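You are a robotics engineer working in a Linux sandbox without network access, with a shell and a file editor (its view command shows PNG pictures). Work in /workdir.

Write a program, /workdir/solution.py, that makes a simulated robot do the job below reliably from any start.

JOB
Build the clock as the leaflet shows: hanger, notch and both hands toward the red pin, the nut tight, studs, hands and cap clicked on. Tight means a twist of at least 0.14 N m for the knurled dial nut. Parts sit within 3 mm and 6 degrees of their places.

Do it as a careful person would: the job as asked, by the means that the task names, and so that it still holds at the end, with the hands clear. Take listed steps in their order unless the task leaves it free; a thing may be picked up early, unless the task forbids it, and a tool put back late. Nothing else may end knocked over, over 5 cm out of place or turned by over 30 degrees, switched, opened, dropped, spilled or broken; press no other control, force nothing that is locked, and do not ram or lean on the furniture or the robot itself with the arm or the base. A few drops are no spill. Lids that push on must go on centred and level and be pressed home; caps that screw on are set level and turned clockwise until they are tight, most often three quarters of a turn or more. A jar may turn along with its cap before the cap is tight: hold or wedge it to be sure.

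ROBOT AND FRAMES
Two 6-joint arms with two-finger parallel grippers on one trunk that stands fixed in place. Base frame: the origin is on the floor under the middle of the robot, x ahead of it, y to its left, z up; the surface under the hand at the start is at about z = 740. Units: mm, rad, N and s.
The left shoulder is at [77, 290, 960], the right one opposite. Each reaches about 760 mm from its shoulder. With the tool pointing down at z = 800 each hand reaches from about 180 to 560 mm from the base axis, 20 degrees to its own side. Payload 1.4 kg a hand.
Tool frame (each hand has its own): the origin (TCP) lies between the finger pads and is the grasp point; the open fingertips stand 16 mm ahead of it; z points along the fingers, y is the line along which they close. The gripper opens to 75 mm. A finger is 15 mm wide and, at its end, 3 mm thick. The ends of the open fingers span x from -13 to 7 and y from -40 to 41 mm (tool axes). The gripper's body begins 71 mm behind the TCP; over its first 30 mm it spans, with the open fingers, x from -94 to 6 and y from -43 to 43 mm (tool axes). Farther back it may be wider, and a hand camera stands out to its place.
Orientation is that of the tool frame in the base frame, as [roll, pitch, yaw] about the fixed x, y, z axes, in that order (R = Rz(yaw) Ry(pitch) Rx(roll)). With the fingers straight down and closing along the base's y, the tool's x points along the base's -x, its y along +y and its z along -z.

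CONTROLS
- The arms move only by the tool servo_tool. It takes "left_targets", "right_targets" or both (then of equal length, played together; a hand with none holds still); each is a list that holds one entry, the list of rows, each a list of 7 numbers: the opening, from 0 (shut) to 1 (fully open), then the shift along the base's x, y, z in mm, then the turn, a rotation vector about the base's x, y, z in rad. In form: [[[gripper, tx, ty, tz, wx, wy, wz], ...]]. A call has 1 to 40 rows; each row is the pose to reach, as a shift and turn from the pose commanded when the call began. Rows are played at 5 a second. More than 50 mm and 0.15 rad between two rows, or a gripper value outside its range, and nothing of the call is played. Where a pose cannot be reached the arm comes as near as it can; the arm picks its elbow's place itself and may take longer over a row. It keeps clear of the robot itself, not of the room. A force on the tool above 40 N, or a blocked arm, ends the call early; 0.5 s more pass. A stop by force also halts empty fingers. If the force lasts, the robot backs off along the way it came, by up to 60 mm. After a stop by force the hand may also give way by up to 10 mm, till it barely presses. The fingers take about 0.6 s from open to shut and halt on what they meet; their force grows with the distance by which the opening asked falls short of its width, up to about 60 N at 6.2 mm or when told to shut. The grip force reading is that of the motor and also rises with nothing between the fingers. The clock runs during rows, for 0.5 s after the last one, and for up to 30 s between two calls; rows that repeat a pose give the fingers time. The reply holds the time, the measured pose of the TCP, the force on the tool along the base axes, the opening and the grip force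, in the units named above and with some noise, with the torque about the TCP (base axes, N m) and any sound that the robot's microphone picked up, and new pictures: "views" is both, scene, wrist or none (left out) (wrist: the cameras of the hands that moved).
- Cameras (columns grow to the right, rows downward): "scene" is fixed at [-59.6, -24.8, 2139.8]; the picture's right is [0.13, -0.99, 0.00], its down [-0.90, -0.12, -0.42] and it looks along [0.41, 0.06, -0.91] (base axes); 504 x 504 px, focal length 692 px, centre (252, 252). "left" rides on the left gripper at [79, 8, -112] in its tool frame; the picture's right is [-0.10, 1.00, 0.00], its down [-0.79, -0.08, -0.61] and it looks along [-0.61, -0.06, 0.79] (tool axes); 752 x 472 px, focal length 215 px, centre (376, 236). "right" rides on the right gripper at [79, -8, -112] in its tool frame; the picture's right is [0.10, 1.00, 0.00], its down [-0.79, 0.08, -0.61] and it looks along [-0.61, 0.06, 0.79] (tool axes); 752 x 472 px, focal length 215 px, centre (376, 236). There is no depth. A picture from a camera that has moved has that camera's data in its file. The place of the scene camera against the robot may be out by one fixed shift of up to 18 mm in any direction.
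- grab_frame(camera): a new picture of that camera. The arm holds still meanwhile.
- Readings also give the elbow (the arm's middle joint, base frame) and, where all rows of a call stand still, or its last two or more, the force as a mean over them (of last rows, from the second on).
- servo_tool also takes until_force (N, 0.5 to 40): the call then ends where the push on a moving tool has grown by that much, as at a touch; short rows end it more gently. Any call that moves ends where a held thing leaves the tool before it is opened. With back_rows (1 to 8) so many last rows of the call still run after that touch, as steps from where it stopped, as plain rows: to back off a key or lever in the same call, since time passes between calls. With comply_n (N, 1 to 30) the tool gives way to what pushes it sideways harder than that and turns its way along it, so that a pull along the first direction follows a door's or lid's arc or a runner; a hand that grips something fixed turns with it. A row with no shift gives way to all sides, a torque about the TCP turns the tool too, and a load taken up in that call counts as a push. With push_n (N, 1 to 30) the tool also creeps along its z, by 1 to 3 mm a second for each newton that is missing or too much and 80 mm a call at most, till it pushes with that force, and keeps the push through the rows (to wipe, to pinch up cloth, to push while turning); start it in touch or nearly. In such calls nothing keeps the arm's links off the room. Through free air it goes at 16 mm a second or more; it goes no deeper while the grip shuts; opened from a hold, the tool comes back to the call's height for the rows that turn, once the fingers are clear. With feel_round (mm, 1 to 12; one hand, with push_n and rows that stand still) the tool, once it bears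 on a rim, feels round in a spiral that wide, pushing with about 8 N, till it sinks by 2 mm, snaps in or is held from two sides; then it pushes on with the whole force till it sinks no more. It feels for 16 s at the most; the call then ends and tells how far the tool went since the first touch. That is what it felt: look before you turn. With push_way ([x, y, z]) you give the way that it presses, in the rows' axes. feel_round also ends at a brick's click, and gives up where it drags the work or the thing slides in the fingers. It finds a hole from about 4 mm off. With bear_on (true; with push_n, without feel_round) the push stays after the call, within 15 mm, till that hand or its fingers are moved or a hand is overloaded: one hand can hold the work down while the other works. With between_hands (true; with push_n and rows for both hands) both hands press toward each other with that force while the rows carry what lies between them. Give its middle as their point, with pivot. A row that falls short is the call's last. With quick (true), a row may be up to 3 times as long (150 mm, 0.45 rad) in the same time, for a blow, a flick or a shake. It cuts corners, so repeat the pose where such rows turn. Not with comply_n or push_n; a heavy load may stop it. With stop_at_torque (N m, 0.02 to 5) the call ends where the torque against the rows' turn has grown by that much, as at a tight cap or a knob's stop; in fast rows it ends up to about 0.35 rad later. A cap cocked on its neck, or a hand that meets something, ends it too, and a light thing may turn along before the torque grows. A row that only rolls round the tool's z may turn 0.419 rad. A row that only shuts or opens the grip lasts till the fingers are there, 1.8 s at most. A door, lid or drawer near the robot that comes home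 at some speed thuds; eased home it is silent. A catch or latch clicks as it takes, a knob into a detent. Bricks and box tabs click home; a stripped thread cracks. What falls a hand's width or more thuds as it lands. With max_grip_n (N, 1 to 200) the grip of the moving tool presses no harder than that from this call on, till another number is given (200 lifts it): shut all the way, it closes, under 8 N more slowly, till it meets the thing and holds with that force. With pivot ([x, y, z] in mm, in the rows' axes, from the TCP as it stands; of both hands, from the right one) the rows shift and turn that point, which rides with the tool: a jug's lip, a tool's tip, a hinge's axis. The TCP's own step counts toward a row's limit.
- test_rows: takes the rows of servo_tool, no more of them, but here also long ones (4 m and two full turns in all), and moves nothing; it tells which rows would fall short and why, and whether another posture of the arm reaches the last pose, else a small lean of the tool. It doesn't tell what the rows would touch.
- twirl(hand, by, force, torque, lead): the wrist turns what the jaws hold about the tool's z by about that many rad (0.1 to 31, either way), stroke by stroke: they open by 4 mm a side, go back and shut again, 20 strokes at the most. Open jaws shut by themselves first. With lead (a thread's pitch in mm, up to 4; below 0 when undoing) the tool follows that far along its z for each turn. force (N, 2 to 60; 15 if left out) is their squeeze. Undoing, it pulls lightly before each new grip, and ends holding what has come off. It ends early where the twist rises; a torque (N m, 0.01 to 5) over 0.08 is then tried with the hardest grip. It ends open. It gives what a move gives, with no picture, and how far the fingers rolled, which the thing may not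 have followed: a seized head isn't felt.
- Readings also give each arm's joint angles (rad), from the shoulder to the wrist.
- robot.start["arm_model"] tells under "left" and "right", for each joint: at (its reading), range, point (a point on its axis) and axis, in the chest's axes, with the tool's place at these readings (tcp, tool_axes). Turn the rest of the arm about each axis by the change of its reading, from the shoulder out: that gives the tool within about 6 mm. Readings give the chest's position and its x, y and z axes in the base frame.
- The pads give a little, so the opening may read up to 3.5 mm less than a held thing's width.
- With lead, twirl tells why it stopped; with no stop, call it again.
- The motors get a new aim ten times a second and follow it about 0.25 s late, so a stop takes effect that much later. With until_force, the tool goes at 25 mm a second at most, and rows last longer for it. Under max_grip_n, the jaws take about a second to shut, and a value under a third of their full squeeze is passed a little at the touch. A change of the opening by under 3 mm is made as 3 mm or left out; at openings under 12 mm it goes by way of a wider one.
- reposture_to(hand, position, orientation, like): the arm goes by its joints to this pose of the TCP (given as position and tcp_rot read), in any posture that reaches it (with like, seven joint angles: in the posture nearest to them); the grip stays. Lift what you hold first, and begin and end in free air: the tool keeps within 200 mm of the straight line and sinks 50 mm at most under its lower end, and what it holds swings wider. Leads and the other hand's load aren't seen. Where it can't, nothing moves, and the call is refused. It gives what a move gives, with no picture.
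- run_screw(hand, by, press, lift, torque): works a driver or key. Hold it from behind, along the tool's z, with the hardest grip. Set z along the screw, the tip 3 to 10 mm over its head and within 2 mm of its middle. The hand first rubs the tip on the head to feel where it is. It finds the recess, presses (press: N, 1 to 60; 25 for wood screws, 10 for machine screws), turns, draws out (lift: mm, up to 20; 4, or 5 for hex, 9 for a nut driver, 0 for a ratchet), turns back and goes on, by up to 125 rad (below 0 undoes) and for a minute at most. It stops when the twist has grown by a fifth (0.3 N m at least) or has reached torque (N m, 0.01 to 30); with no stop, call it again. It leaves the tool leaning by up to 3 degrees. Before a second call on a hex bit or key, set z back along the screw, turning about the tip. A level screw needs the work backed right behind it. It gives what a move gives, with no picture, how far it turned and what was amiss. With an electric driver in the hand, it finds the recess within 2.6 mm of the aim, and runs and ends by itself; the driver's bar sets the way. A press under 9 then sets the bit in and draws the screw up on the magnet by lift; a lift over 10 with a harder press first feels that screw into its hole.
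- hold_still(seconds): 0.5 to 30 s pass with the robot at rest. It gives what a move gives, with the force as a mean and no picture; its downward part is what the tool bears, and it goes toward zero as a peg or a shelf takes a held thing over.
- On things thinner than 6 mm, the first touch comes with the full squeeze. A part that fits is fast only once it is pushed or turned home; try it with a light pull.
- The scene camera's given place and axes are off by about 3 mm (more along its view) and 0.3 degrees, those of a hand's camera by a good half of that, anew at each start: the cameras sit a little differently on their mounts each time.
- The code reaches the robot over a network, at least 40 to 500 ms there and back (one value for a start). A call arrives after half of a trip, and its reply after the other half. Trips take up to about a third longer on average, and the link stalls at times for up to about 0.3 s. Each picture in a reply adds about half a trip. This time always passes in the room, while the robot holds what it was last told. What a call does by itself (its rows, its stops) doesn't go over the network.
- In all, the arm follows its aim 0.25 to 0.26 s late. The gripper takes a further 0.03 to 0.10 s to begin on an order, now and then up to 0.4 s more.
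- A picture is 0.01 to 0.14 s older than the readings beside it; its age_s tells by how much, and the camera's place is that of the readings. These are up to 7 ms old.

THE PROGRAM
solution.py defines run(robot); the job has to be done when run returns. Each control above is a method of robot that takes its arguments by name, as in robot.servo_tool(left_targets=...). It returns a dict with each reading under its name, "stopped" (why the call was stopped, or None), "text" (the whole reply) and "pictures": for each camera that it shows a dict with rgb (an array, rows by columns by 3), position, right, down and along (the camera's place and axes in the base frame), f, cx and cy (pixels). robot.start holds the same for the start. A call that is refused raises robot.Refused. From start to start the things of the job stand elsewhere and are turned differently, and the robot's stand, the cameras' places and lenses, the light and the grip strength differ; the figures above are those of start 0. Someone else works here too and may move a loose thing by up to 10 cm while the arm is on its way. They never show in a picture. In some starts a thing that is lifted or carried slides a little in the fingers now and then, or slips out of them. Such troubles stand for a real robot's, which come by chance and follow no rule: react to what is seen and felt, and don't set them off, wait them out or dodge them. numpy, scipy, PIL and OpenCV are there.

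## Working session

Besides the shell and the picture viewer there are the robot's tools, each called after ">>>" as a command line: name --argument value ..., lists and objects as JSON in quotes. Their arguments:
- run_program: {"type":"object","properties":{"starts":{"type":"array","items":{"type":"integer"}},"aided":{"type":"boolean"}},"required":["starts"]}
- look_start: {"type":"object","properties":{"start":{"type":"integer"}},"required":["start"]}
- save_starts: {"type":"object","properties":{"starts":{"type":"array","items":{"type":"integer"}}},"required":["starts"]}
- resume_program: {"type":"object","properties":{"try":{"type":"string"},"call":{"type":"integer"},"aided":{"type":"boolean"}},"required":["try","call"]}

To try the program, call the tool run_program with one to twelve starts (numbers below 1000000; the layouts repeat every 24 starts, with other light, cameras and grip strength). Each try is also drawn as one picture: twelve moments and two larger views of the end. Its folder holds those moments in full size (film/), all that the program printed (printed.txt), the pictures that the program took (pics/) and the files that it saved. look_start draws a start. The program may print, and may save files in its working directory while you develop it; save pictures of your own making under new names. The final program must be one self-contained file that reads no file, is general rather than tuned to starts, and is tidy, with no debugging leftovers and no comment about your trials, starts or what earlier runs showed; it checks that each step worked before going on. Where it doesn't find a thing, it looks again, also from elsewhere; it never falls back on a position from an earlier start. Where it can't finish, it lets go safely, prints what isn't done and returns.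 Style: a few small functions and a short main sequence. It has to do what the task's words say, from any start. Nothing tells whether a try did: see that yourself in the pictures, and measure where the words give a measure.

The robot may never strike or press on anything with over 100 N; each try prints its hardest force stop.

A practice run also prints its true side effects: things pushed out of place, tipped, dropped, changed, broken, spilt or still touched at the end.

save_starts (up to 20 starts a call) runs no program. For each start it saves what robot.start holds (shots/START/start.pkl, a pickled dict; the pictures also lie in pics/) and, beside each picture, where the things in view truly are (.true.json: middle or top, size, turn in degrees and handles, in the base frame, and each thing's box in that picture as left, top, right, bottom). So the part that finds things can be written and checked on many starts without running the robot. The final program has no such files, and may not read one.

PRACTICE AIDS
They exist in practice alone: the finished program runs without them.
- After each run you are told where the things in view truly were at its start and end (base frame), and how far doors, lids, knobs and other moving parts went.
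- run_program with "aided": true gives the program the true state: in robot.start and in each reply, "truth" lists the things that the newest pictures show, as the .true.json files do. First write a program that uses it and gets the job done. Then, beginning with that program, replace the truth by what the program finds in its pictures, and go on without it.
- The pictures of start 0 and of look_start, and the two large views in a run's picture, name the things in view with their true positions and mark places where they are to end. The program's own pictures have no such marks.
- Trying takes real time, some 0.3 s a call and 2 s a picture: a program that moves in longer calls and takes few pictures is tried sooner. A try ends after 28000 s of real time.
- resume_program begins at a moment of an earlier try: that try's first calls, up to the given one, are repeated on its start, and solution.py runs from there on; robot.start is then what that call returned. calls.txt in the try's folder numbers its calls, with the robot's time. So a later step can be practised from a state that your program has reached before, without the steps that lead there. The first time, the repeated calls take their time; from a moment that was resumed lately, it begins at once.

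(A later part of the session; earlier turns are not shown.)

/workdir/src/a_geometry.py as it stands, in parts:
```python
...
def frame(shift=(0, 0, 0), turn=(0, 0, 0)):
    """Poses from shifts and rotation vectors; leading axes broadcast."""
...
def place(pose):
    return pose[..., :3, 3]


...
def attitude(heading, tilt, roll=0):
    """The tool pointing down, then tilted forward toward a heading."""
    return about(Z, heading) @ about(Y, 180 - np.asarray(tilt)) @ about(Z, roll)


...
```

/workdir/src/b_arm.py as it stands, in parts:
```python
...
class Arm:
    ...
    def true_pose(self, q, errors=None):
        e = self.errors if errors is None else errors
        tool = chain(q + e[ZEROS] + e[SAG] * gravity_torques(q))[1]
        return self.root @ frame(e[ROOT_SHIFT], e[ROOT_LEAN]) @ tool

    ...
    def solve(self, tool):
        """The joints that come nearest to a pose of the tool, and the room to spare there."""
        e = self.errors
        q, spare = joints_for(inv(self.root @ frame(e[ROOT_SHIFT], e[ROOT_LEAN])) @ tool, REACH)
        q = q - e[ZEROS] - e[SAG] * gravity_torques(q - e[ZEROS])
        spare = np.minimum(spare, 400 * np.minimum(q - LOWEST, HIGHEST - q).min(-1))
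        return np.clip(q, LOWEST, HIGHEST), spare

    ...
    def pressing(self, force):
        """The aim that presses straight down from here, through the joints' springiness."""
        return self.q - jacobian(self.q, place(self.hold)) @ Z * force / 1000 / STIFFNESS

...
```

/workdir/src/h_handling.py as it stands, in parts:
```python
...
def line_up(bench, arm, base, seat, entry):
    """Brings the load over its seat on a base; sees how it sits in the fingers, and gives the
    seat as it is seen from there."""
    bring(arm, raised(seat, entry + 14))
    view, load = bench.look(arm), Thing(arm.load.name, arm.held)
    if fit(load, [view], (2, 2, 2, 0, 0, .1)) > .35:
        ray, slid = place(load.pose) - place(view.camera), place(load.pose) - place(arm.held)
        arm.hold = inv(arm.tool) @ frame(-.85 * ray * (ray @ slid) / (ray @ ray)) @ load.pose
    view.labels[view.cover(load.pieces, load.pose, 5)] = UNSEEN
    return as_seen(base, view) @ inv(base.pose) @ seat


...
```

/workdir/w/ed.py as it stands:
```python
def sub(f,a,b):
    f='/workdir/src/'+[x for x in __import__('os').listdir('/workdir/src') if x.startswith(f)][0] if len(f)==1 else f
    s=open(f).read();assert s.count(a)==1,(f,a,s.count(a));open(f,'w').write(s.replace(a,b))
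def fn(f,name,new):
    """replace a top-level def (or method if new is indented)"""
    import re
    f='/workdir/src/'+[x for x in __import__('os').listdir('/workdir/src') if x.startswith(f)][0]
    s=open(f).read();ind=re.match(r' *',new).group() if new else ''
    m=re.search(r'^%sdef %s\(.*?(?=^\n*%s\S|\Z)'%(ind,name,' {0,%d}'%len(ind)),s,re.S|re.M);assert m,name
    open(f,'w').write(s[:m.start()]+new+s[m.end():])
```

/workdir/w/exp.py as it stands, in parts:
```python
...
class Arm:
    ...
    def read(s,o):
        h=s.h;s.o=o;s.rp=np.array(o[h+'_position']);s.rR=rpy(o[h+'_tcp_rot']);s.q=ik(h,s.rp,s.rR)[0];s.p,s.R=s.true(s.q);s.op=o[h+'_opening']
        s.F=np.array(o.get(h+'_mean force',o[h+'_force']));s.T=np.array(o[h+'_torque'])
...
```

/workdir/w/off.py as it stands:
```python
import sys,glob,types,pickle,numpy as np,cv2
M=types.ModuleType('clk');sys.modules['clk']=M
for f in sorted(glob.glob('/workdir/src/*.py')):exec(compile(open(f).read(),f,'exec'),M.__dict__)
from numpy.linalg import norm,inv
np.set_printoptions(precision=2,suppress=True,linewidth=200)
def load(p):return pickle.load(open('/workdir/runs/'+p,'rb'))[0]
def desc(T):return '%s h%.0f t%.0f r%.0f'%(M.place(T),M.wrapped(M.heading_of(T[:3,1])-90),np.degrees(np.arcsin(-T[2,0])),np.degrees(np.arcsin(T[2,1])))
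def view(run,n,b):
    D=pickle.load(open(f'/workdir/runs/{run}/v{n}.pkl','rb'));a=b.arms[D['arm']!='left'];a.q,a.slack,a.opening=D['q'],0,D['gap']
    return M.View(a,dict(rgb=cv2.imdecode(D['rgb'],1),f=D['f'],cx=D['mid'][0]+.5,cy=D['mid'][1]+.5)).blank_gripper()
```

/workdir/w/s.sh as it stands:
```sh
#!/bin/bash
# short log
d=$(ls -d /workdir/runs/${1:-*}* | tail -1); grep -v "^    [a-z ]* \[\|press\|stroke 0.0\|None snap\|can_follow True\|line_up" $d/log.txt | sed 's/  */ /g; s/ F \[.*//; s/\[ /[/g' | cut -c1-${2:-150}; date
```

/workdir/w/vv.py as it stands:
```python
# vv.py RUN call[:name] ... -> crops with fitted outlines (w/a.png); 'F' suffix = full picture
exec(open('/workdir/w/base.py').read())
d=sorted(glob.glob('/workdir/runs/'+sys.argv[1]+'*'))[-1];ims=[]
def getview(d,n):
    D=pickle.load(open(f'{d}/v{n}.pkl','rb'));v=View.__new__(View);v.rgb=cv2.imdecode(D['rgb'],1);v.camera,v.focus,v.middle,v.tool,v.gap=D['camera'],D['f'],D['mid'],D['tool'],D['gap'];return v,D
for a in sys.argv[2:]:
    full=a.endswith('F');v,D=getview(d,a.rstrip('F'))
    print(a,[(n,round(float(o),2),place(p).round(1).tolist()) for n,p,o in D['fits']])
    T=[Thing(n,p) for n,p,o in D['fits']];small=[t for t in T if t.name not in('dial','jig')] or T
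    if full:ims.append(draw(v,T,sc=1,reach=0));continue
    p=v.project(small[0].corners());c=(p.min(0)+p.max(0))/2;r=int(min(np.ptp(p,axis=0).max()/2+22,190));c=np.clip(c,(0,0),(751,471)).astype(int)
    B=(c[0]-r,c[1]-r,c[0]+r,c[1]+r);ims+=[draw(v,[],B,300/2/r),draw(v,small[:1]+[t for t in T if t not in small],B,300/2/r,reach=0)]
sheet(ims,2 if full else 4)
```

```bash
cd /workdir; w/s.sh 069
```

```text
===== 0 finding the parts call 0 time 0 real 0
===== 1 making room call 71 time 161.90 real 150
===== 2 the movement call 71 time 161.90 real 155
71 pick left movement [311.1 297.1 740. ] lean 0 [311.5 298.8 777.5] h-102 t20 r0
74 still True [313.7 295.8 740. ] yaw -152.06 TRUE [307.0, 294.0, 769.0] yaw 119.0 tilt 0
77 sink l [0.5 -1.7 0.3]
78 picked, opening 6.30 tool off [0.3 -1.6 -0.2]
81 hold change [-0.1 0. -0.1] -0.3 deg seat change [0.5 0.5 0.1] held [510. 94.8 792. ] TRUE [527.0, 98.0, 821.0] yaw -90.0 tilt 1
## movement [0.2 -0. -0.3]
## built_in movement 0.56 [0.1 0.4 0.1] 0.77
90 built [513.2 94.9 770. ] TRUE [531.0, 100.0, 799.0] yaw -89.0 tilt 0
===== 3 the rubber washer call 90 time 242.80 real 208
91 pick left rubber washer [470.5 -18.1 740. ] lean 0 [467.4 -15.5 757.3] h-40 t30 r0
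93 still True [471.4 -18.7 740. ] yaw 0.00 TRUE [478.0, -13.0, 741.0] yaw 147.0 tilt 0
96 sink l [-1.9 -0.7 4.6]
98 picked, opening 20.80 tool off [-2.5 -0.9 0.8]
101 hold change [-1.8 0.2 -2.6] 0.0 deg seat change [-0.1 -0.3 -0.9] held [510.5 96. 839.5] TRUE [513.0, 103.0, 844.0] yaw -175.0 tilt 0
103 sink l [1. 0.3 32.3]
112 sink l [-0.4 0.2 0.1]
## built_in rubber washer 0.37 [-1. 0.8 3.5] -0.00
120 sink l [-0.3 1.4 -0.3]
## built_in rubber washer 0 [0. 0. 0.] 0.00
126 sink l [-0.2 1.4 0.6]
## built_in rubber washer 0 [0. 0. 0.] 0.00
128 search rubber washer [513.2 94.9 786. ]
131 found [493.2 103.2 786. ] lean 0 TRUE [500.0, 108.0, 787.0] yaw -44.0 tilt 180
## the rubber washer has fallen off
131 pick left rubber washer [493.2 103.2 786. ] lean 0 [489.4 104.6 803.3] h-20 t30 r0
133 still True [493.7 103.1 786. ] yaw 0.00 TRUE [500.0, 108.0, 787.0] yaw -44.0 tilt 180
137 sink l [-0.8 -1.7 4. ]
139 picked, opening 20.70 tool off [-0.9 -1.8 0.6]
142 hold change [0.8 0. 0. ] -0.0 deg seat change [0.4 0.6 -0.9] held [513.2 95.8 842.2] TRUE [520.0, 100.0, 844.0] yaw -43.0 tilt 180
147 sink l [1.3 0.6 16.9]
150 sink l [-0.4 0.8 0.6]
## built_in rubber washer 0.53 [-1.1 1.1 0.4] 0.00
153 built [513.2 94.9 786. ] TRUE [519.0, 101.0, 787.0] yaw -43.0 tilt 180
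===== 4 the dial call 153 time 363.10 real 302
## dial 0.55 [571.4 330.5 791.9]
## dial in hand 0.72 [-1.5 -0.4 -2.9] [-0.1 0.5 0.1] off [-2.8 -4.3 64. ] [-0.9 2.4 -0.3]
## dial in hand 0.75 [-0. 0.3 0.8] [0.3 -0.1 0.1] off [0.7 -2.7 58.1] [0.3 0.1 0.2]
174 sink r [3.8 -0.7 32.2]
182 sink r [-1.1 1.3 -1.1]
## dial on 0.74 [-1.4 1. 2.1] [-0.1 0.2 0.9]
===== 5 the brass washer call 185 time 438.20 real 371
186 pick left brass washer [349.2 -106.2 740. ] lean 0 [347.2 -102.7 757.3] h-60 t30 r0
189 still True [350.7 -106.7 740. ] yaw 0.00 TRUE [358.0, -102.0, 741.0] yaw -174.0 tilt 0
192 sink l [-2.6 1.1 4.8]
194 picked, opening 19.70 tool off [-3.7 2.6 1.3]
197 hold change [0.2 -0.1 0.6] -0.0 deg seat change [-0.5 -1.5 0.2] held [512.1 96.4 843. ] TRUE [518.0, 102.0, 844.0] yaw -154.0 tilt 1
202 sink l [0.2 -1.2 5.7]
203 sink l [0.7 0.1 -1. ]
## built_in brass washer 0.81 [0.1 0.1 -0.4] 0.00
206 built [513.2 94.9 795. ] TRUE [519.0, 99.0, 796.0] yaw -152.0 tilt 0
===== 6 the nut call 206 time 490.70 real 426
207 pick right nut [712.7 -180.7 740. ] lean 0 [705.5 -182. 757.5] h10 t45 r0
210 still True [711.8 -182. 740. ] yaw 0.00 TRUE [720.0, -173.0, 744.0] yaw 84.0 tilt 0
212 sink r [-1.1 2.3 -0.8]
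213 picked, opening 19.30 tool off [-0.5 2.4 -0.1]
216 hold change [0.2 -0.2 0.2] 0.0 deg seat change [-0.4 -2.4 -0.2] held [510.3 94.4 840.4] TRUE [517.0, 101.0, 845.0] yaw 114.0 tilt 0
221 sink r [2.4 0.7 6.2]
225 sink r [-0. 0.1 1.5]
## built_in nut 0.35 [-0.4 0.3 0. ] 0.00
228 built [513.2 94.9 802.5] TRUE [520.0, 99.0, 807.0] yaw 115.0 tilt 0
===== 7 tightening the nut call 228 time 543.70 real 488
 !! 293 stopped in row 3 (left hand): the torque grew by the amount asked; the commanded pose is now the measured one None 
## stroke -0.02 True
## twist 0.18
## twist 0.22
## twist 0.33
## twist 0.47
===== 8 stud 1 call 301 time 796.70 real 738
303 pick left stud [600.4 224.9 740. ] lean 0 [596.4 225.6 767. ] h-10 t30 r0
305 still True [600.2 224.9 740. ] yaw 0.00 TRUE [606.0, 230.0, 747.0] yaw -103.0 tilt 0
307 sink l [-0.5 2. 0.6]
308 picked, opening 12.20 tool off [-0.1 1.7 0.1]
311 hold change [0.5 0.2 0.4] -0.0 deg seat change [0.7 0.8 0.2] held [511.4 160.7 808.2] TRUE [518.0, 165.0, 815.0] yaw -124.0 tilt 6
314 sink r [3.3 2.4 13.7]
316 sink l [-1.2 -0.4 9. ]
317 sink l [0.3 -0.1 8.5]
318 sink l [1.8 -1.1 8.6]
319 sink l [0.9 1.6 8.8]
321 sink l [1.1 -1.2 4.5]
322 push l 23 moved [-0.4 -0.1 -0.5] snap
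## built_in stud 0.42 [-2.2 0.1 0.5] -0.00
326 built [513.8 161.1 790. ] TRUE [521.0, 166.0, 797.0] yaw -125.0 tilt 0
===== 9 stud 2 call 326 time 871.60 real 836
328 pick left stud [684.7 136.9 740. ] lean 0 [677.5 141.1 764.8] h-30 t50 r0
331 still True [684.1 136.6 740. ] yaw 0.00 TRUE [690.0, 143.0, 747.0] yaw 59.0 tilt 0
333 sink l [-1.4 0.8 -0.2]
334 picked, opening 12.00 tool off [1.1 0.3 1.2]
337 hold change [0.3 -0.4 2. ] 0.0 deg seat change [0.4 0.2 0. ] held [577.4 93.3 809.7] TRUE [584.0, 97.0, 816.0] yaw 29.0 tilt 2
340 sink r [2.7 1.9 13.8]
343 sink l [-0.7 0. 5.2]
344 push l 23 moved [-0.5 -0.7 -0.8] snap
## built_in stud 0.47 [-0.5 0.5 -0.1] 0.00
348 built [579.4 94.3 790. ] TRUE [586.0, 100.0, 797.0] yaw 28.0 tilt 0
===== 10 stud 3 call 348 time 929.70 real 889
350 pick right stud [573.6 -15.7 754. ] lean 180 [566.6 -24. 757.3] h50 t40 r-0
353 still True [572.8 -13.2 754. ] yaw 180.00 TRUE [581.0, -10.0, 747.0] yaw -54.0 tilt 180
357 sink r [0.1 -0.1 0.1]
358 picked, opening 12.30 tool off [0. 0.3 0. ]
358 put_down right [370. -70. 754.] lean 180 [360. -73.6 757.3] h20 t40 r-0
362 sink r [4.8 2.5 4.2]
364 search stud [370. -70. 754.]
377 found [374.6 -66.4 754. ] lean 180 TRUE [382.0, -62.0, 747.0] yaw -84.0 tilt 180
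377 pick right stud [374.6 -66.4 754. ] lean 180 [372.7 -68.6 762.3] h50 t25 r-0
379 still True [375.7 -64.7 754. ] yaw 180.00 TRUE [382.0, -62.0, 747.0] yaw -84.0 tilt 180
381 sink r [-1. -1.6 0.2]
382 picked, opening 12.40 tool off [-1.3 -1.6 0.2]
382 put_down right [370. -70. 754.] lean 180 [365.3 -71.7 762.5] h20 t25 r0
386 sink r [0.3 0.9 3.4]
388 search stud [370. -70. 754.]
400 found [369.7 -69.6 754. ] lean 180 TRUE [377.0, -65.0, 747.0] yaw -114.0 tilt 180
400 pick right stud [369.7 -69.6 754. ] lean 180 [378.1 -69.6 759.8] h0 t-25 r0
402 still True [369.4 -69.7 754. ] yaw 180.00 TRUE [377.0, -65.0, 747.0] yaw -114.0 tilt 180
404 sink r [0.1 1.4 0.5]
405 picked, opening 12.40 tool off [0.1 1.4 0.5]
405 put_down right [365.6 -77.7 749.2] lean 100 [363.2 -81.8 758.6] h60 t55 r0
410 sink r [4.1 1.8 3.6]
412 search stud [365.6 -77.7 749.2]
427 found [365.6 -79. 746.9] lean 90 TRUE [377.0, -69.0, 747.0] yaw -30.0 tilt 92
427 pick right stud [365.6 -79. 746.9] lean 90 [370.9 -69.9 760.4] h60 t5 r0
429 still True [366.1 -78.6 746.9] yaw 61.02 TRUE [377.0, -69.0, 747.0] yaw -30.0 tilt 92
431 sink r [1.1 0.5 -0.4]
432 picked, opening 12.50 tool off [0.7 0.7 -0.7]
432 put_down right [365.6 -75.3 742.1] lean 50 [365.9 -74.9 759.2] h50 t45 r-0
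437 sink r [0.2 0.3 2.7]
439 search stud [365.6 -75.3 742.1]
454 found [363.2 -78.4 742.1] lean 50 TRUE [375.0, -70.0, 746.0] yaw -21.0 tilt 48
454 pick right stud [363.2 -78.4 742.1] lean 50 [371.7 -67.6 764.4] h52 t0 r0
456 still True [363.9 -78. 742.1] yaw 49.99 TRUE [375.0, -70.0, 746.0] yaw -21.0 tilt 48
458 sink r [0.3 -1.2 -0.2]
459 picked, opening 12.30 tool off [0.2 -1.3 -0.2]
462 hold change [0.4 -0.2 1.4] 0.0 deg seat change [-0.2 0.5 0.1] held [447.9 94.6 810.1] TRUE [453.0, 99.0, 817.0] yaw -11.0 tilt 3
465 sink l [1.1 -1.3 13.2]
468 sink r [2.1 1.1 4.4]
469 push r 23 moved [0.1 -0.7 -0.6] snap
## built_in stud 0.58 [0.8 -0.2 -0.3] -0.00
473 built [447. 95.4 790. ] TRUE [454.0, 100.0, 797.0] yaw -12.0 tilt 0
===== 11 stud 4 call 473 time 1311.00 real 1130
475 pick right stud [417.6 -259.6 740. ] lean 0 [413.6 -260.3 767. ] h10 t30 r0
478 still True [420.3 -259.3 740. ] yaw 0.00 TRUE [428.0, -254.0, 747.0] yaw 146.0 tilt 0
481 sink r [-1.6 -1. 0.4]
482 picked, opening 12.10 tool off [-1.3 -0.8 0.2]
485 hold change [0.3 0.4 0.5] -0.0 deg seat change [-0.6 -0.3 -0.1] held [513.7 30.5 809.2] TRUE [521.0, 36.0, 817.0] yaw 166.0 tilt 0
488 sink l [2.2 -1.8 13.9]
492 sink r [1.2 1. 3.9]
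493 push r 23 moved [-0.7 -0.7 -1. ] snap
## built_in stud 0.58 [-1.6 -0.2 0.8] -0.00
497 built [512.7 28.7 790. ] TRUE [520.0, 34.0, 797.0] yaw 166.0 tilt 0
===== 12 the hour hand call 497 time 1371.60 real 1194
499 pick left hour hand [444. 287.5 740. ] lean 0 [443.6 290.4 760.8] h-81 t25 r0
502 still True [446.1 286.2 740. ] yaw -101.24 TRUE [446.0, 272.0, 744.0] yaw 169.0 tilt 0
504 sink l [-1.4 -1. -1.2]
505 picked, opening 11.90 tool off [-0.9 -0.9 -1.5]
508 hold change [0.2 0. 0.1] -0.9 deg seat change [0. 0.7 0.3] held [511.8 94.7 842.1] TRUE [537.0, 98.0, 846.0] yaw -92.0 tilt 1
510 sink l [-0.7 -1.4 19.5]
513 sink l [-0.5 -0. 11.1]
516 sink l [1. -0.1 3.9]
517 push l 23 moved [-0.6 0.4 -0.1] snap
## built_in hour hand 0.85 [0.6 -0.2 -0.6] -0.91
520 built [513.2 94.9 808. ] TRUE [539.0, 100.0, 812.0] yaw -91.0 tilt 0
===== 13 the minute hand call 520 time 1433.10 real 1257
521 pick left minute hand [356.2 490.3 740. ] lean 0 [354. 488.5 760.8] h40 t25 r0
523 still True [358.3 492.1 740. ] yaw 59.97 TRUE [376.0, 522.0, 744.0] yaw -29.0 tilt 0
525 sink l [-0.8 0.9 -0.3]
526 picked, opening 11.90 tool off [-0.7 0.9 -0.6]
529 hold change [0.7 0. 0.4] 1.4 deg seat change [-0.4 1.1 0.1] held [511.5 95.2 841.7] TRUE [551.0, 100.0, 845.0] yaw -89.0 tilt 0
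533 sink l [0.5 -0.2 4.6]
534 push l 23 moved [-0.5 -0.5 -0.2] snap
## built_in minute hand 0.86 [-0.8 0.4 0.9] -1.01
537 built [513.2 94.9 816. ] TRUE [552.0, 100.0, 820.0] yaw -91.0 tilt 0
===== 14 the cap call 537 time 1471.50 real 1297
538 pick left cap [351. 128.1 740. ] lean 0 [348.5 129.5 761.1] h-30 t25 r0
540 still True [353.9 126.3 740. ] yaw 0.00 TRUE [358.0, 131.0, 745.0] yaw -179.0 tilt 0
543 sink l [-1.2 -1. 0. ]
544 picked, opening 11.60 tool off [-1.6 -0.8 -0.5]
547 hold change [0.5 0.1 0.3] -0.0 deg seat change [-0.9 0.1 -0. ] held [513.4 96.7 842.8] TRUE [520.0, 102.0, 849.0] yaw -171.0 tilt 1
549 sink l [2. 1.7 6.3]
550 push l 23 moved [0. -0.1 0.8] 
551 sink l [1.5 1.2 6.8]
553 sink l [1.6 -0.6 6.4]
554 sink l [0.1 -0.3 6.6]
555 push l 23 moved [-0.1 0. 0.6] 
556 sink l [-1. -3.7 7. ]
557 push l 23 moved [0.4 -0. 1.3] 
558 sink l [0.6 -3.8 6.7]
559 sink l [-0.5 -3. 7. ]
561 sink l [0.2 -2.2 6.2]
562 sink l [-0. -0.6 6.6]
563 sink l [-0.6 0.5 6.7]
565 sink l [2. -0.7 3.9]
566 push l 23 moved [-0.7 0.2 -0.6] snap
## built_in cap 0.72 [-0.6 0.5 1. ] 0.00
569 built [513.2 94.9 824.5] TRUE [520.0, 100.0, 830.0] yaw -173.0 tilt 0
## END at step 15 of 15 calls 570 time 1593.90 real 1445
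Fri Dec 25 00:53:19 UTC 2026
```

```bash
cd /workdir; cat > /tmp/e8.py <<'EOF'
exec(open('/workdir/w/ed.py').read())
sub('h','''        arm.hold = inv(arm.tool) @ frame(-.85 * ray * (ray @ slid) / (ray @ ray)) @ load.pose
''','''        doubt = ray * (1, 1, 8 if load.name.endswith("washer") else 1)
        arm.hold = inv(arm.tool) @ frame(-.85 * ray * (doubt @ slid) / (doubt @ ray)) @ load.pose
''')
sub('h','''    """Brings the load over its seat on a base; sees how it sits in the fingers, and gives the
    seat as it is seen from there."""''','''    """Brings the load over its seat on a base; sees how it sits in the fingers, and gives the
    seat as it is seen from there. One view tells little of the depth, so the least slide that
    explains it is taken, and a thin washer can hardly have slid up or down."""''')
EOF
python3 /tmp/e8.py
```

```text
(no output)
```

>>> run_program --starts '[46]' --aided true

```text
start 46: the program ran to its end; ended at 1534 s after 539 calls; force stops 0; side effects: none; picture: runs/070_start46/film.png
truly, at the start (base frame, mm): clock movement middle [303.0, 119.0, 769.0], turned 70.0 degrees; poured dial middle [575.0, 85.0, 795.0], turned -125.0 degrees; rubber washer middle [455.0, -250.0, 741.0], turned -146.0 degrees; brass washer middle [471.0, -363.0, 741.0], turned 177.0 degrees; knurled dial nut middle [389.0, -119.0, 744.0], turned 21.0 degrees; hour stud middle [438.0, -36.0, 747.0], turned 149.0 degrees; hour stud middle [649.0, -286.0, 747.0], turned -114.0 degrees; hour stud middle [283.0, -362.0, 747.0], turned -93.0 degrees; hour stud middle [643.0, -248.0, 747.0], turned 76.0 degrees; short hour hand middle [567.0, 170.0, 744.0], turned -94.0 degrees; long minute hand middle [424.0, 65.0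, 744.0], turned -68.0 degrees; centre cap middle [344.0, -545.0, 745.0], turned -58.0 degrees
truly, at the end (base frame, mm): clock movement middle [531.0, -150.0, 799.0], turned -92.0 degrees; poured dial middle [520.0, -151.0, 792.0], turned -90.0 degrees; brass washer middle [520.0, -150.0, 796.0], turned -163.0 degrees; knurled dial nut middle [520.0, -150.0, 801.0], turned -8.0 degrees; hour stud middle [520.0, -85.0, 797.0], turned 127.0 degrees; hour stud middle [662.0, -302.0, 747.0], turned -117.0 degrees; hour stud middle [283.0, -362.0, 747.0], turned -93.0 degrees; hour stud middle [586.0, -151.0, 797.0], turned 107.0 degrees; short hour hand middle [567.0, 170.0, 744.0], turned -94.0 degrees; long minute hand middle [424.0, 65.0, 744.0], turned -68.0 degrees; centre cap middle [344.0, -545.0, 745.0], turned -58.0 degrees
the fingers missed the rubber washer
the dial isn't seen in the hand
the fingers missed the brass washer
the fingers missed the brass washer
the left arm stopped: stopped in row 9 (left hand): the arm was blocked (hand on something outside); the commanded pose is now the measured one
the left arm stopped: stopped in row 8 (left hand): the arm was blocked (hand on something outside); the commanded pose is now the measured one
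the left arm stopped: stopped in row 8 (left hand): the arm was blocked (hand on something outside); the commanded pose is now the measured one
END at step 10 of 15 calls 539 time 1534.2 real 1204
```

```bash
cd /workdir; w/s.sh 070
```

```text
===== 0 finding the parts call 0 time 0 real 0
===== 1 making room call 72 time 160.10 real 148
===== 2 the movement call 72 time 160.10 real 155
72 pick right movement [304.3 117.4 740. ] lean 0 [305.7 114.9 777.3] h120 t25 r0
74 still True [302.4 119.1 740. ] yaw 160.35 TRUE [303.0, 119.0, 769.0] yaw 70.0 tilt 0
78 sink r [-0.8 -0.5 -2.1]
79 picked, opening 6.20 tool off [-0.9 0.5 -2. ]
82 hold change [-0.3 0.6 -0.6] 0.1 deg seat change [0.2 1.2 -0.5] held [509.1 -148.2 793.1] TRUE [527.0, -150.0, 823.0] yaw -90.0 tilt 0
## movement [0.3 -1.5 -0.6]
## built_in movement 0.52 [0.3 -1. -0.3] 0.44
91 built [511.8 -148.7 770. ] TRUE [530.0, -151.0, 799.0] yaw -90.0 tilt 0
===== 3 the rubber washer call 91 time 231.10 real 187
92 pick right rubber washer [446.7 -248.4 740. ] lean 0 [443.9 -248.9 757.6] h10 t25 r0
94 still True [448.9 -247.8 740. ] yaw 0.00 TRUE [455.0, -250.0, 741.0] yaw -146.0 tilt 0
97 sink r [-0.5 -0.3 4.3]
100 search rubber washer [448.9 -247.8 740. ]
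103 found [447.2 -247.4 740. ] lean 0 TRUE [455.0, -249.0, 741.0] yaw -148.0 tilt 0
## the fingers missed the rubber washer
104 pick right rubber washer [447.2 -247.4 740. ] lean 0 [444.4 -247.9 757.6] h10 t25 r0
106 still True [448.9 -247.2 740. ] yaw 0.00 TRUE [455.0, -249.0, 741.0] yaw -148.0 tilt 0
109 sink r [-0.4 -0.3 4.3]
111 picked, opening 19.90 tool off [-0.7 -0.2 0.6]
114 hold change [1. 0.4 -0.2] -0.0 deg seat change [0.4 0.3 -1. ] held [512.4 -147.7 841.8] TRUE [519.0, -150.0, 844.0] yaw -138.0 tilt 0
119 sink r [0.7 1.7 16.5]
123 sink r [-0.5 0.6 -0.1]
## built_in rubber washer 0.49 [-1.1 0.8 0.7] -0.00
126 built [511.8 -148.7 786. ] TRUE [519.0, -150.0, 787.0] yaw -138.0 tilt 0
===== 4 the dial call 126 time 304.00 real 230
## dial 0.43 [569. 89.5 793.9]
## dial in hand 0.24 [-0.4 -2.8 -3.2] [-0.5 -0.2 3.3] off [-2.5 -6.4 67.8] [-0.5 1. 2.9]
## the dial isn't seen in the hand
141 put_down right [569. 89.5 793.9] lean 0 [495.2 48.8 798.8] h-61 t0 r73
143 sink r [4.5 6. 30.6]
## dial 0.49 [569.5 92.5 793.6]
## dial in hand 0.73 [-3. 0.8 -1.5] [-0.1 0.3 -1.2] off [-6.1 -2.8 67.1] [-0. 1.7 -1.7]
## dial in hand 0.63 [0.1 0.6 0.3] [-0. -0. -0.1] off [-2.4 -1.4 58.3] [0.1 0. 0. ]
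172 sink r [1.2 -0.1 -0.4]
## dial on 0.71 [-0.9 -1.4 0.5] [-0.2 0.2 0.7]
===== 5 the brass washer call 175 time 451.10 real 323
176 pick right brass washer [463.5 -362.3 740. ] lean 0 [460.6 -362.3 757.6] h0 t25 r0
179 still True [464.5 -363.5 740. ] yaw 0.00 TRUE [471.0, -363.0, 741.0] yaw 177.0 tilt 0
182 sink r [-1.6 -0.8 4.2]
185 search brass washer [464.5 -363.5 740. ]
190 found [464.1 -356.4 740. ] lean 0 TRUE [472.0, -357.0, 741.0] yaw 178.0 tilt 0
## the fingers missed the brass washer
190 pick right brass washer [464.1 -356.4 740. ] lean 0 [461.2 -356.4 757.6] h0 t25 r0
192 still True [465.6 -356.1 740. ] yaw 0.00 TRUE [472.0, -357.0, 741.0] yaw 178.0 tilt 0
195 sink r [-1.4 -0.5 4.2]
198 search brass washer [465.6 -356.1 740. ]
201 found [468.9 -354.8 740. ] lean 0 TRUE [477.0, -356.0, 741.0] yaw 173.0 tilt 0
## the fingers missed the brass washer
201 pick right brass washer [468.9 -354.8 740. ] lean 0 [466. -354.8 757.6] h0 t25 r0
203 still True [470.8 -355.4 740. ] yaw 0.00 TRUE [477.0, -356.0, 741.0] yaw 173.0 tilt 0
206 sink r [-1.2 1.1 4.2]
208 picked, opening 19.90 tool off [-0.4 0.8 0.4]
211 hold change [1.8 2.2 0.4] -0.0 deg seat change [-1.2 -1.6 -0.2] held [512.3 -146.4 841.8] TRUE [520.0, -149.0, 843.0] yaw -159.0 tilt 3
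217 sink r [1.4 0.7 -0.5]
## built_in brass washer 0.84 [1. -0.2 -0.2] 0.00
220 built [511.8 -148.7 795. ] TRUE [520.0, -151.0, 796.0] yaw -160.0 tilt 0
===== 6 the nut call 220 time 546.60 real 378
221 pick right nut [380.5 -117.4 740. ] lean 0 [377. -119.4 759. ] h30 t30 r0
223 still True [383.8 -116.6 740. ] yaw 0.00 TRUE [389.0, -119.0, 744.0] yaw 21.0 tilt 0
225 sink r [-0.7 0.2 0.5]
226 picked, opening 19.60 tool off [-0.4 0.4 0.5]
229 hold change [-0.1 0.3 0.6] -0.0 deg seat change [-1.1 -1.5 -0.3] held [510.1 -149.8 840.7] TRUE [518.0, -152.0, 846.0] yaw 30.0 tilt 0
237 sink r [1.4 0.9 1.2]
## built_in nut 0.47 [0.1 -0. 0.5] 0.00
240 built [511.8 -148.7 802.5] TRUE [519.0, -151.0, 807.0] yaw 31.0 tilt 0
===== 7 tightening the nut call 240 time 583.70 real 412
 !! 304 stopped in row 4 (right hand): the torque grew by the amount asked; the commanded pose is now the measured one None 
## stroke -0.04 True
## twist 0.13
## twist 0.21
## twist 0.33
## twist 0.43
===== 8 stud 1 call 312 time 830.60 real 656
314 pick left stud [429.8 -33.7 740. ] lean 0 [425. -29.7 766.1] h-40 t40 r0
317 still True [431.3 -35.3 740. ] yaw 0.00 TRUE [438.0, -36.0, 747.0] yaw 149.0 tilt 0
320 sink l [-1.6 0.5 -0.6]
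321 picked, opening 12.30 tool off [-1.2 0.2 -0.7]
324 hold change [0.6 -0.4 1.4] -0.0 deg seat change [-0.6 0.6 -0.3] held [512.6 -81.5 808.7] TRUE [520.0, -82.0, 817.0] yaw 128.0 tilt 3
327 sink r [0.4 1. 12.7]
329 sink l [2.1 0. 8.2]
331 sink l [2. -2. 3.8]
332 push l 23 moved [0.3 0.4 -0.4] snap
## built_in stud 0.60 [-0.6 0.2 -0. ] 0.00
336 built [511.9 -82.5 790. ] TRUE [520.0, -85.0, 797.0] yaw 127.0 tilt 0
===== 9 stud 2 call 336 time 895.20 real 723
338 pick right stud [634.7 -246.7 740. ] lean 0 [629.5 -246.7 766.6] h0 t35 r0
341 still True [633.7 -246.7 740. ] yaw 0.00 TRUE [643.0, -248.0, 747.0] yaw 76.0 tilt 0
344 sink r [-0.3 0.7 0.4]
345 picked, opening 11.80 tool off [-0.4 0.4 -0.1]
348 hold change [-0.3 0.5 -0.3] 0.0 deg seat change [0.2 -0.6 -0.9] held [576.7 -147.9 807.9] TRUE [586.0, -149.0, 815.0] yaw 106.0 tilt 1
351 sink l [2.1 -4.4 13.3]
353 sink r [-0.2 1.6 9. ]
354 sink r [4.3 1.2 9.4]
356 sink r [-1.1 -0.1 4.9]
357 push r 23 moved [-0.5 -0.2 -0.2] snap
## built_in stud 0.64 [-1.4 0.1 0.6] 0.00
361 built [578. -148.8 790. ] TRUE [586.0, -151.0, 797.0] yaw 107.0 tilt 0
===== 10 stud 3 call 361 time 966.10 real 805
363 pick right stud [641.1 -284.7 740. ] lean 0 [634.9 -284.7 766.1] h0 t40 r0
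366 still True [639.7 -285. 740. ] yaw 0.00 TRUE [649.0, -286.0, 747.0] yaw -114.0 tilt 0
368 sink r [-1.2 0. 0.4]
369 picked, opening 12.00 tool off [-1.1 -0.9 -0.1]
372 hold change [0. -0.2 0.5] 0.0 deg seat change [0.9 -0.2 0.4] held [445.2 -149.2 808.1] TRUE [454.0, -150.0, 814.0] yaw -84.0 tilt 1
375 sink l [1.5 -2.4 12.4]
 !! 376 stopped in row 9 (left hand): the arm was blocked (hand on something outside); the commanded pose is now the measured one None 
## the left arm stopped: stopped in row 9 (left hand): the arm was blocked (hand on something outside); the commanded pose is now the measured one
380 put_down right [639.7 -285.9 740. ] lean 0 [632.4 -285.9 766. ] h-0 t40 r-0
385 sink r [4.2 -1.2 3.5]
387 search stud [639.7 -285.9 740. ]
416 found [645.4 -286.7 740. ] lean 0 TRUE [654.0, -288.0, 747.0] yaw -114.0 tilt 0
416 pick right stud [645.4 -286.7 740. ] lean 0 [639.1 -286.7 766.1] h0 t40 r0
419 still True [644.8 -286.2 740. ] yaw 0.00 TRUE [654.0, -288.0, 747.0] yaw -114.0 tilt 0
422 sink r [0.4 -2.5 0.6]
423 picked, opening 12.00 tool off [0.8 -2.4 0.7]
426 hold change [-0.1 0. 0.2] 0.0 deg seat change [1.2 -0.6 0.1] held [445.1 -150.3 810.1] TRUE [453.0, -150.0, 816.0] yaw -85.0 tilt 2
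430 sink l [4.1 -5.1 12.2]
 !! 431 stopped in row 8 (left hand): the arm was blocked (hand on something outside); the commanded pose is now the measured one None 
## the left arm stopped: stopped in row 8 (left hand): the arm was blocked (hand on something outside); the commanded pose is now the measured one
436 put_down right [644.8 -288.7 740. ] lean 0 [639.4 -288.6 766.8] h-0 t40 r-0
440 sink r [2.1 -3.6 3.5]
442 search stud [644.8 -288.7 740. ]
473 found [647.7 -292.8 740. ] lean 0 TRUE [656.0, -294.0, 747.0] yaw -116.0 tilt 0
473 pick right stud [647.7 -292.8 740. ] lean 0 [641.4 -292.8 766.1] h0 t40 r0
475 still True [646.6 -291.8 740. ] yaw 0.00 TRUE [656.0, -294.0, 747.0] yaw -116.0 tilt 0
478 sink r [0.4 -3.5 0.6]
479 picked, opening 12.00 tool off [1.3 -3.2 0.8]
482 hold change [-0.2 -0.1 0.6] -0.0 deg seat change [1.1 -0.2 0.1] held [446.2 -151.3 811.9] TRUE [455.0, -152.0, 818.0] yaw -86.0 tilt 1
486 sink l [3.9 -5.5 12.1]
 !! 487 stopped in row 8 (left hand): the arm was blocked (hand on something outside); the commanded pose is now the measured one None 
## the left arm stopped: stopped in row 8 (left hand): the arm was blocked (hand on something outside); the commanded pose is now the measured one
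492 put_down right [646.6 -295.1 740. ] lean 0 [641.7 -295. 767. ] h-0 t40 r-0
496 sink r [4. -4.6 3.4]
498 search stud [646.6 -295.1 740. ]
538 found [653.4 -300.7 740. ] lean 0 TRUE [662.0, -302.0, 747.0] yaw -117.0 tilt 0
## END at step 10 of 15 calls 539 time 1534.20 real 1204
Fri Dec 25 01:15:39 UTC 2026
```

```bash
cd /workdir; grep -A2 "^97 \|^109 \|^182 \|^195 \|^206 " runs/070_start46/log.txt | cut -c1-120; grep "can_follow" runs/070_start46/log.txt; ls runs/070_start46/ | grep "^v1[2-6]" | tr '\n' ' '; cat > /tmp/t3.py <<'EOF'
exec(open('/workdir/w/off.py').read())
b=load('070_start46/ck10.pkl')
for a,p,h,t in((0,(549,-105,812),-45,50),(0,(456,0,812),-30,40),(1,(549,-96,812),45,30)):
    a=b.arms[a];a.q=a.solve(M.frame(p)@M.attitude(h,t))[0];a.hold=M.frame(16*M.Z);print(M.place(a.true_pose(a.pressing(10)))-p)
EOF
python3 /tmp/t3.py; python3 w/vv.py 070 140F 164F 179 192
```

```text
97     sink r [-0.5 -0.3  4.3] F [-0.9, -1.2, 4.8]
98     press r 1.50 [ 448.3 -248.1  740.6] F [1.6, -0.7, 2.6] 
100 search rubber washer [ 448.9 -247.8  740. ]
--
109     sink r [-0.4 -0.3  4.3] F [-1.9, 0.0, 5.3]
110     press r 1.50 [ 448.3 -247.7  740.6] F [0.3, -0.1, 2.4] 
111   picked, opening 19.90 tool off [-0.7 -0.2  0.6]
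--
182     sink r [-1.6 -0.8  4.2] F [-2.9, 1.2, 5.1]
183     press r 1.50 [ 462.7 -364.2  740.6] F [-0.5, -0.4, 1.6] 
185 search brass washer [ 464.5 -363.5  740. ]
--
195     sink r [-1.4 -0.5  4.2] F [-1.9, 0.4, 5.1]
196     press r 1.50 [ 464.  -356.6  740.7] F [-0.9, 0.2, 2.1] 
198 search brass washer [ 465.6 -356.1  740. ]
--
206     sink r [-1.2  1.1  4.2] F [-1.6, 0.9, 4.5]
207     press r 1.50 [ 469.4 -354.2  740.6] F [0.7, 0.0, 1.2] 
208   picked, opening 19.90 tool off [-0.4  0.8  0.4]
325     can_follow True [ 553.1 -195.8  812.9] h30 t30 r0
349     can_follow True [460.9 -97.6 810.5] h-45 t50 r-0
373     can_follow True [552.6 -96.5 810.6] h-60 t50 r-0
427     can_follow True [552.6 -96.5 810.6] h-60 t50 r-0
483     can_follow True [552.6 -96.5 810.6] h-60 t50 r-0
v126.pkl v130.pkl v133.pkl v140.pkl v150.pkl v153.pkl v160.pkl v163.pkl [-50.19  42.88 -85.25]
[-44.32  34.09 -52.21]
[-43.67 -20.81 -48.62]
140F [('dial', 0.24, [510.9, -151.4, 864.6])]Traceback (most recent call last):
  File "/workdir/w/vv.py", line 7, in <module>
    full=a.endswith('F');v,D=getview(d,a.rstrip('F'))
                             ~~~~~~~^^^^^^^^^^^^^^^^^
  File "/workdir/w/vv.py", line 5, in getview
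    D=pickle.load(open(f'{d}/v{n}.pkl','rb'));v=View.__new__(View);v.rgb=cv2.imdecode(D['rgb'],1);v.camera,v.focus,v.middle,v.tool,v.gap=D['camera'],D['f'],D['mid'],D['tool'],D['gap'];return v,D
                  ~~~~^^^^^^^^^^^^^^^^^^^^^^
FileNotFoundError: [Errno 2] No such file or directory: '/workdir/runs/070_start46/v164.pkl'
```

```bash
cd /workdir; wc -l src/*; cat src/b_arm.py
```

```text
  157 src/a_geometry.py
  181 src/b_arm.py
   76 src/c_things.py
  233 src/d_vision.py
  201 src/e_survey.py
  153 src/f_planning.py
  138 src/g_bench.py
  192 src/h_handling.py
  303 src/i_steps.py
 1634 total


# ------------------------------------------------------------------ the arms

# What is off in an arm, as (usual value, spread): its root's shift and lean, its joints' zeros
# and their sag per N m, and its camera's shift and turn on the hand.
ROOT_SHIFT, ROOT_LEAN, ZEROS, SAG, CAMERA_SHIFT, CAMERA_TURN = (
    slice(0, 3), slice(3, 6), slice(6, 12), slice(12, 18), slice(18, 21), slice(21, 24))
USUAL, SPREAD = np.array(
    [(0, 10), (0, 8), (0, 6), (0, .008), (0, .018), (0, .001)]
    + [(0, .008), (0, .008), (0, .012), (0, .04), (0, .04), (0, .04)]
    + [(0, 1e-4), (.0005, .0005), (.003, .0015), (.009, .007), (.028, .014), (0, 1e-4)]
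    + [(0, .4)] * 3 + [(0, .003)] * 3).T
CLEAR = 860                             # a height above everything on the table but the leaflet
HAND = np.r_[box((-94, 6), (-44, 44), (-64,)), box((0,), (-40, 40), (16,)), box((95,), (0,), (-112, -96))]


def pose_read(reply, name):
    turn = Rotation.from_euler("xyz", reply[name + "_tcp_rot"]).as_rotvec()
    return frame(reply[name + "_position"], turn)


def camera_read(picture):
    axes = np.transpose([picture[key] for key in ("right", "down", "along")])
    return frame(picture["position"], Rotation.from_matrix(axes).as_rotvec())


class Arm:
    """One arm with its calibration. Its poses are true ones, its joints as the motors read.
    It is steered by the pose of what it holds, or is about to take: hold, in the tool's frame."""

    def __init__(self, robot, name):
        self.robot, self.name = robot, name
        self.side = 1 if name == "left" else -1
        self.root = frame((60, 300 * self.side, 960))
        self.errors, self.table_tone = USUAL.copy(), None
        self.mount = inv(pose_read(robot.start, name)) @ camera_read(robot.start["pictures"][name])
        self.q = self.joints_read(robot.start)
        self.slack = self.lead = self.droop = np.zeros(6)
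        self.note(robot.start)
        self.aim, self.aim_known, self.gap = self.q, False, min(self.opening, 75)
        self.hold, self.load, self.parked = np.eye(4), None, False

    def joints_read(self, reply):
        return joints_for(inv(self.root) @ pose_read(reply, self.name))[0]

    def note(self, reply):
        q = self.joints_read(reply)
        self.slack = np.clip(self.slack + q - self.q, -PLAY, PLAY)
        self.q, self.reply = q, reply
        self.opening, self.twist = reply[self.name + "_opening"], reply[self.name + "_torque"][2]

    def true_pose(self, q, errors=None):
        e = self.errors if errors is None else errors
        tool = chain(q + e[ZEROS] + e[SAG] * gravity_torques(q))[1]
        return self.root @ frame(e[ROOT_SHIFT], e[ROOT_LEAN]) @ tool

    def eye(self, errors=None):
        e = self.errors if errors is None else errors
        return frame(e[CAMERA_SHIFT], e[CAMERA_TURN]) @ self.mount

    @property
    def tool(self):
        return self.true_pose(self.q - self.slack)

    @property
    def held(self):
        return self.tool @ self.hold

    def solve(self, tool):
        """The joints that come nearest to a pose of the tool, and the room to spare there."""
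        e = self.errors
        q, spare = joints_for(inv(self.root @ frame(e[ROOT_SHIFT], e[ROOT_LEAN])) @ tool, REACH)
        q = q - e[ZEROS] - e[SAG] * gravity_torques(q - e[ZEROS])
        spare = np.minimum(spare, 400 * np.minimum(q - LOWEST, HIGHEST - q).min(-1))
        return np.clip(q, LOWEST, HIGHEST), spare

    def posture(self, pose):
        return self.solve(pose @ inv(self.hold))[0]

    def rows(self, path):
        poses, start = chain(np.array(path))[1], chain(self.aim)[1]
        moves = np.c_[place(poses) - place(start), turn_of(poses @ inv(start))].tolist()
        return {self.name + "_targets": [[[self.gap / 75, *move] for move in moves]]}

    def can_follow(self, path):
        return "every row is in reach" in self.robot.test_rows(**self.rows(path))["text"]

    def play(self, path, **options):
        """Runs through aims for the joints, a row each."""
        self.heard, self.parked = "", False
        for first in range(0, len(path), 40):
            part = path[first:first + 40]
            self.note(self.robot.servo_tool(**self.rows(part), **options))
            self.heard += str(self.reply.get("heard", ""))
            self.aim = part[-1]
            if self.reply["stopped"] or "out of reach" in self.reply["text"]:
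                self.aim, self.aim_known = self.q, False
                raise Trouble(f"the {self.name} arm stopped: {self.reply['stopped'] or 'out of reach'}")

    def glide(self, *aims, step=30, rest=2, **options):
        """Moves by the joints through aims, at about step mm a row."""
        path, last = [], self.aim
        for aim in aims:
            poses = chain(np.linspace(last, aim, 9))[1]
            length = norm(np.diff(place(poses), axis=0), axis=1).sum()
            angle = norm(turn_of(poses[1:] @ inv(poses[:-1])), axis=1).sum()
            bend = abs(aim - last)[2]
            count = int(max(length / step, angle / min(.14, step / 100), bend / min(.06, step / 150))) + 1
            path += list(np.linspace(last, aim, count + 1)[1:])
            last = aim
        self.play(path + [last] * rest, **options)

    def move(self, *postures, **options):
        """Moves through postures, aiming ahead by what friction and load hold back."""
        aims, last = [], self.aim - self.lead - self.droop
        for posture in postures:
            self.lead = np.clip(self.lead + 3 * (posture - last), -FRICTION - PLAY, FRICTION + PLAY)
            aims.append(posture + self.lead + self.droop)
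            last = posture
        self.glide(*aims, **options)

    def column(self, tool):
        """Postures straight up from a pose of the tool to where nothing is in the way."""
        return self.solve(raised(tool, np.linspace(0, max(CLEAR + 25 - tool[2, 3], 0), 6)))[0]

    def rise(self):
        """Goes straight up into free air; there an aim that was lost by a stop is set anew."""
        if self.tool[2, 3] < CLEAR + 15:
            self.move(*self.column(self.tool)[1:], step=15, rest=0 if self.aim_known else 2)
        if not self.aim_known:
            pose = self.root @ chain(np.clip(self.q, LOWEST, HIGHEST))[1]
            with suppress(self.robot.Refused):
                self.note(self.robot.reposture_to(
                    hand=self.name, position=place(pose).tolist(),
                    orientation=Rotation.from_matrix(pose[:3, :3]).as_euler("xyz").tolist()))
                self.aim, self.aim_known = joints_for(inv(self.root) @ pose)[0], True

    def route(self, tool):
        """Postures that lead from free air across and down to a pose of the tool."""
        down = self.column(tool)[::-1] if tool[2, 3] < CLEAR + 15 else self.solve(tool[None])[0]
        across = np.linspace(self.aim, down[0], 7)[1:-1]
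        points = HAND if self.load is None else np.r_[HAND, self.load.corners(self.hold)]
        lowest = carry(self.true_pose(across), points)[..., 2].min(1)
        across[:, 1] -= np.maximum(CLEAR - 15 - lowest, 0) / 400
        return np.r_[across, down]

    def travel(self, pose):
        self.rise()
        self.move(*self.route(pose @ inv(self.hold)), rest=3)

    def trim(self, joints=1):
        """From now on, aims ahead by what these joints are now short of their posture."""
        self.droop = (self.aim - self.lead - self.q + self.slack) * joints

    def sink(self, pose, height, give=5, nudges=np.zeros((1, 6)), via=()):
        """Comes down to a height over a pose, and on till it is there or held up; gives the
        height that is left. At the first stop the joints go through the nudges."""
        while True:
            self.move(*via, *self.posture(raised(pose, height)) + nudges, step=3)
            left = self.held[2, 3] - pose[2, 3]
            is_felt = self.reply[self.name + "_force"][2] > 2
            if left < .7 or left - height > give + 4 * (not is_felt):
                return left
            height, nudges, via = height - np.clip(.75 * left, 1, 6), nudges[-1:], ()

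    def pressing(self, force):
        """The aim that presses straight down from here, through the joints' springiness."""
        return self.q - jacobian(self.q, place(self.hold)) @ Z * force / 1000 / STIFFNESS

    def press(self, force):
        self.glide(self.pressing(force), step=15)

    def push(self, force):
        """Presses for a moment, and eases off again."""
        way = np.linspace(self.q, self.pressing(force), 8)
        self.play([*way, *[way[-1]] * 3, *way[::-1], way[0]])

    def set_gap(self, gap, force=200):
        self.gap = gap
        self.play([self.aim] * 3, max_grip_n=force)
```

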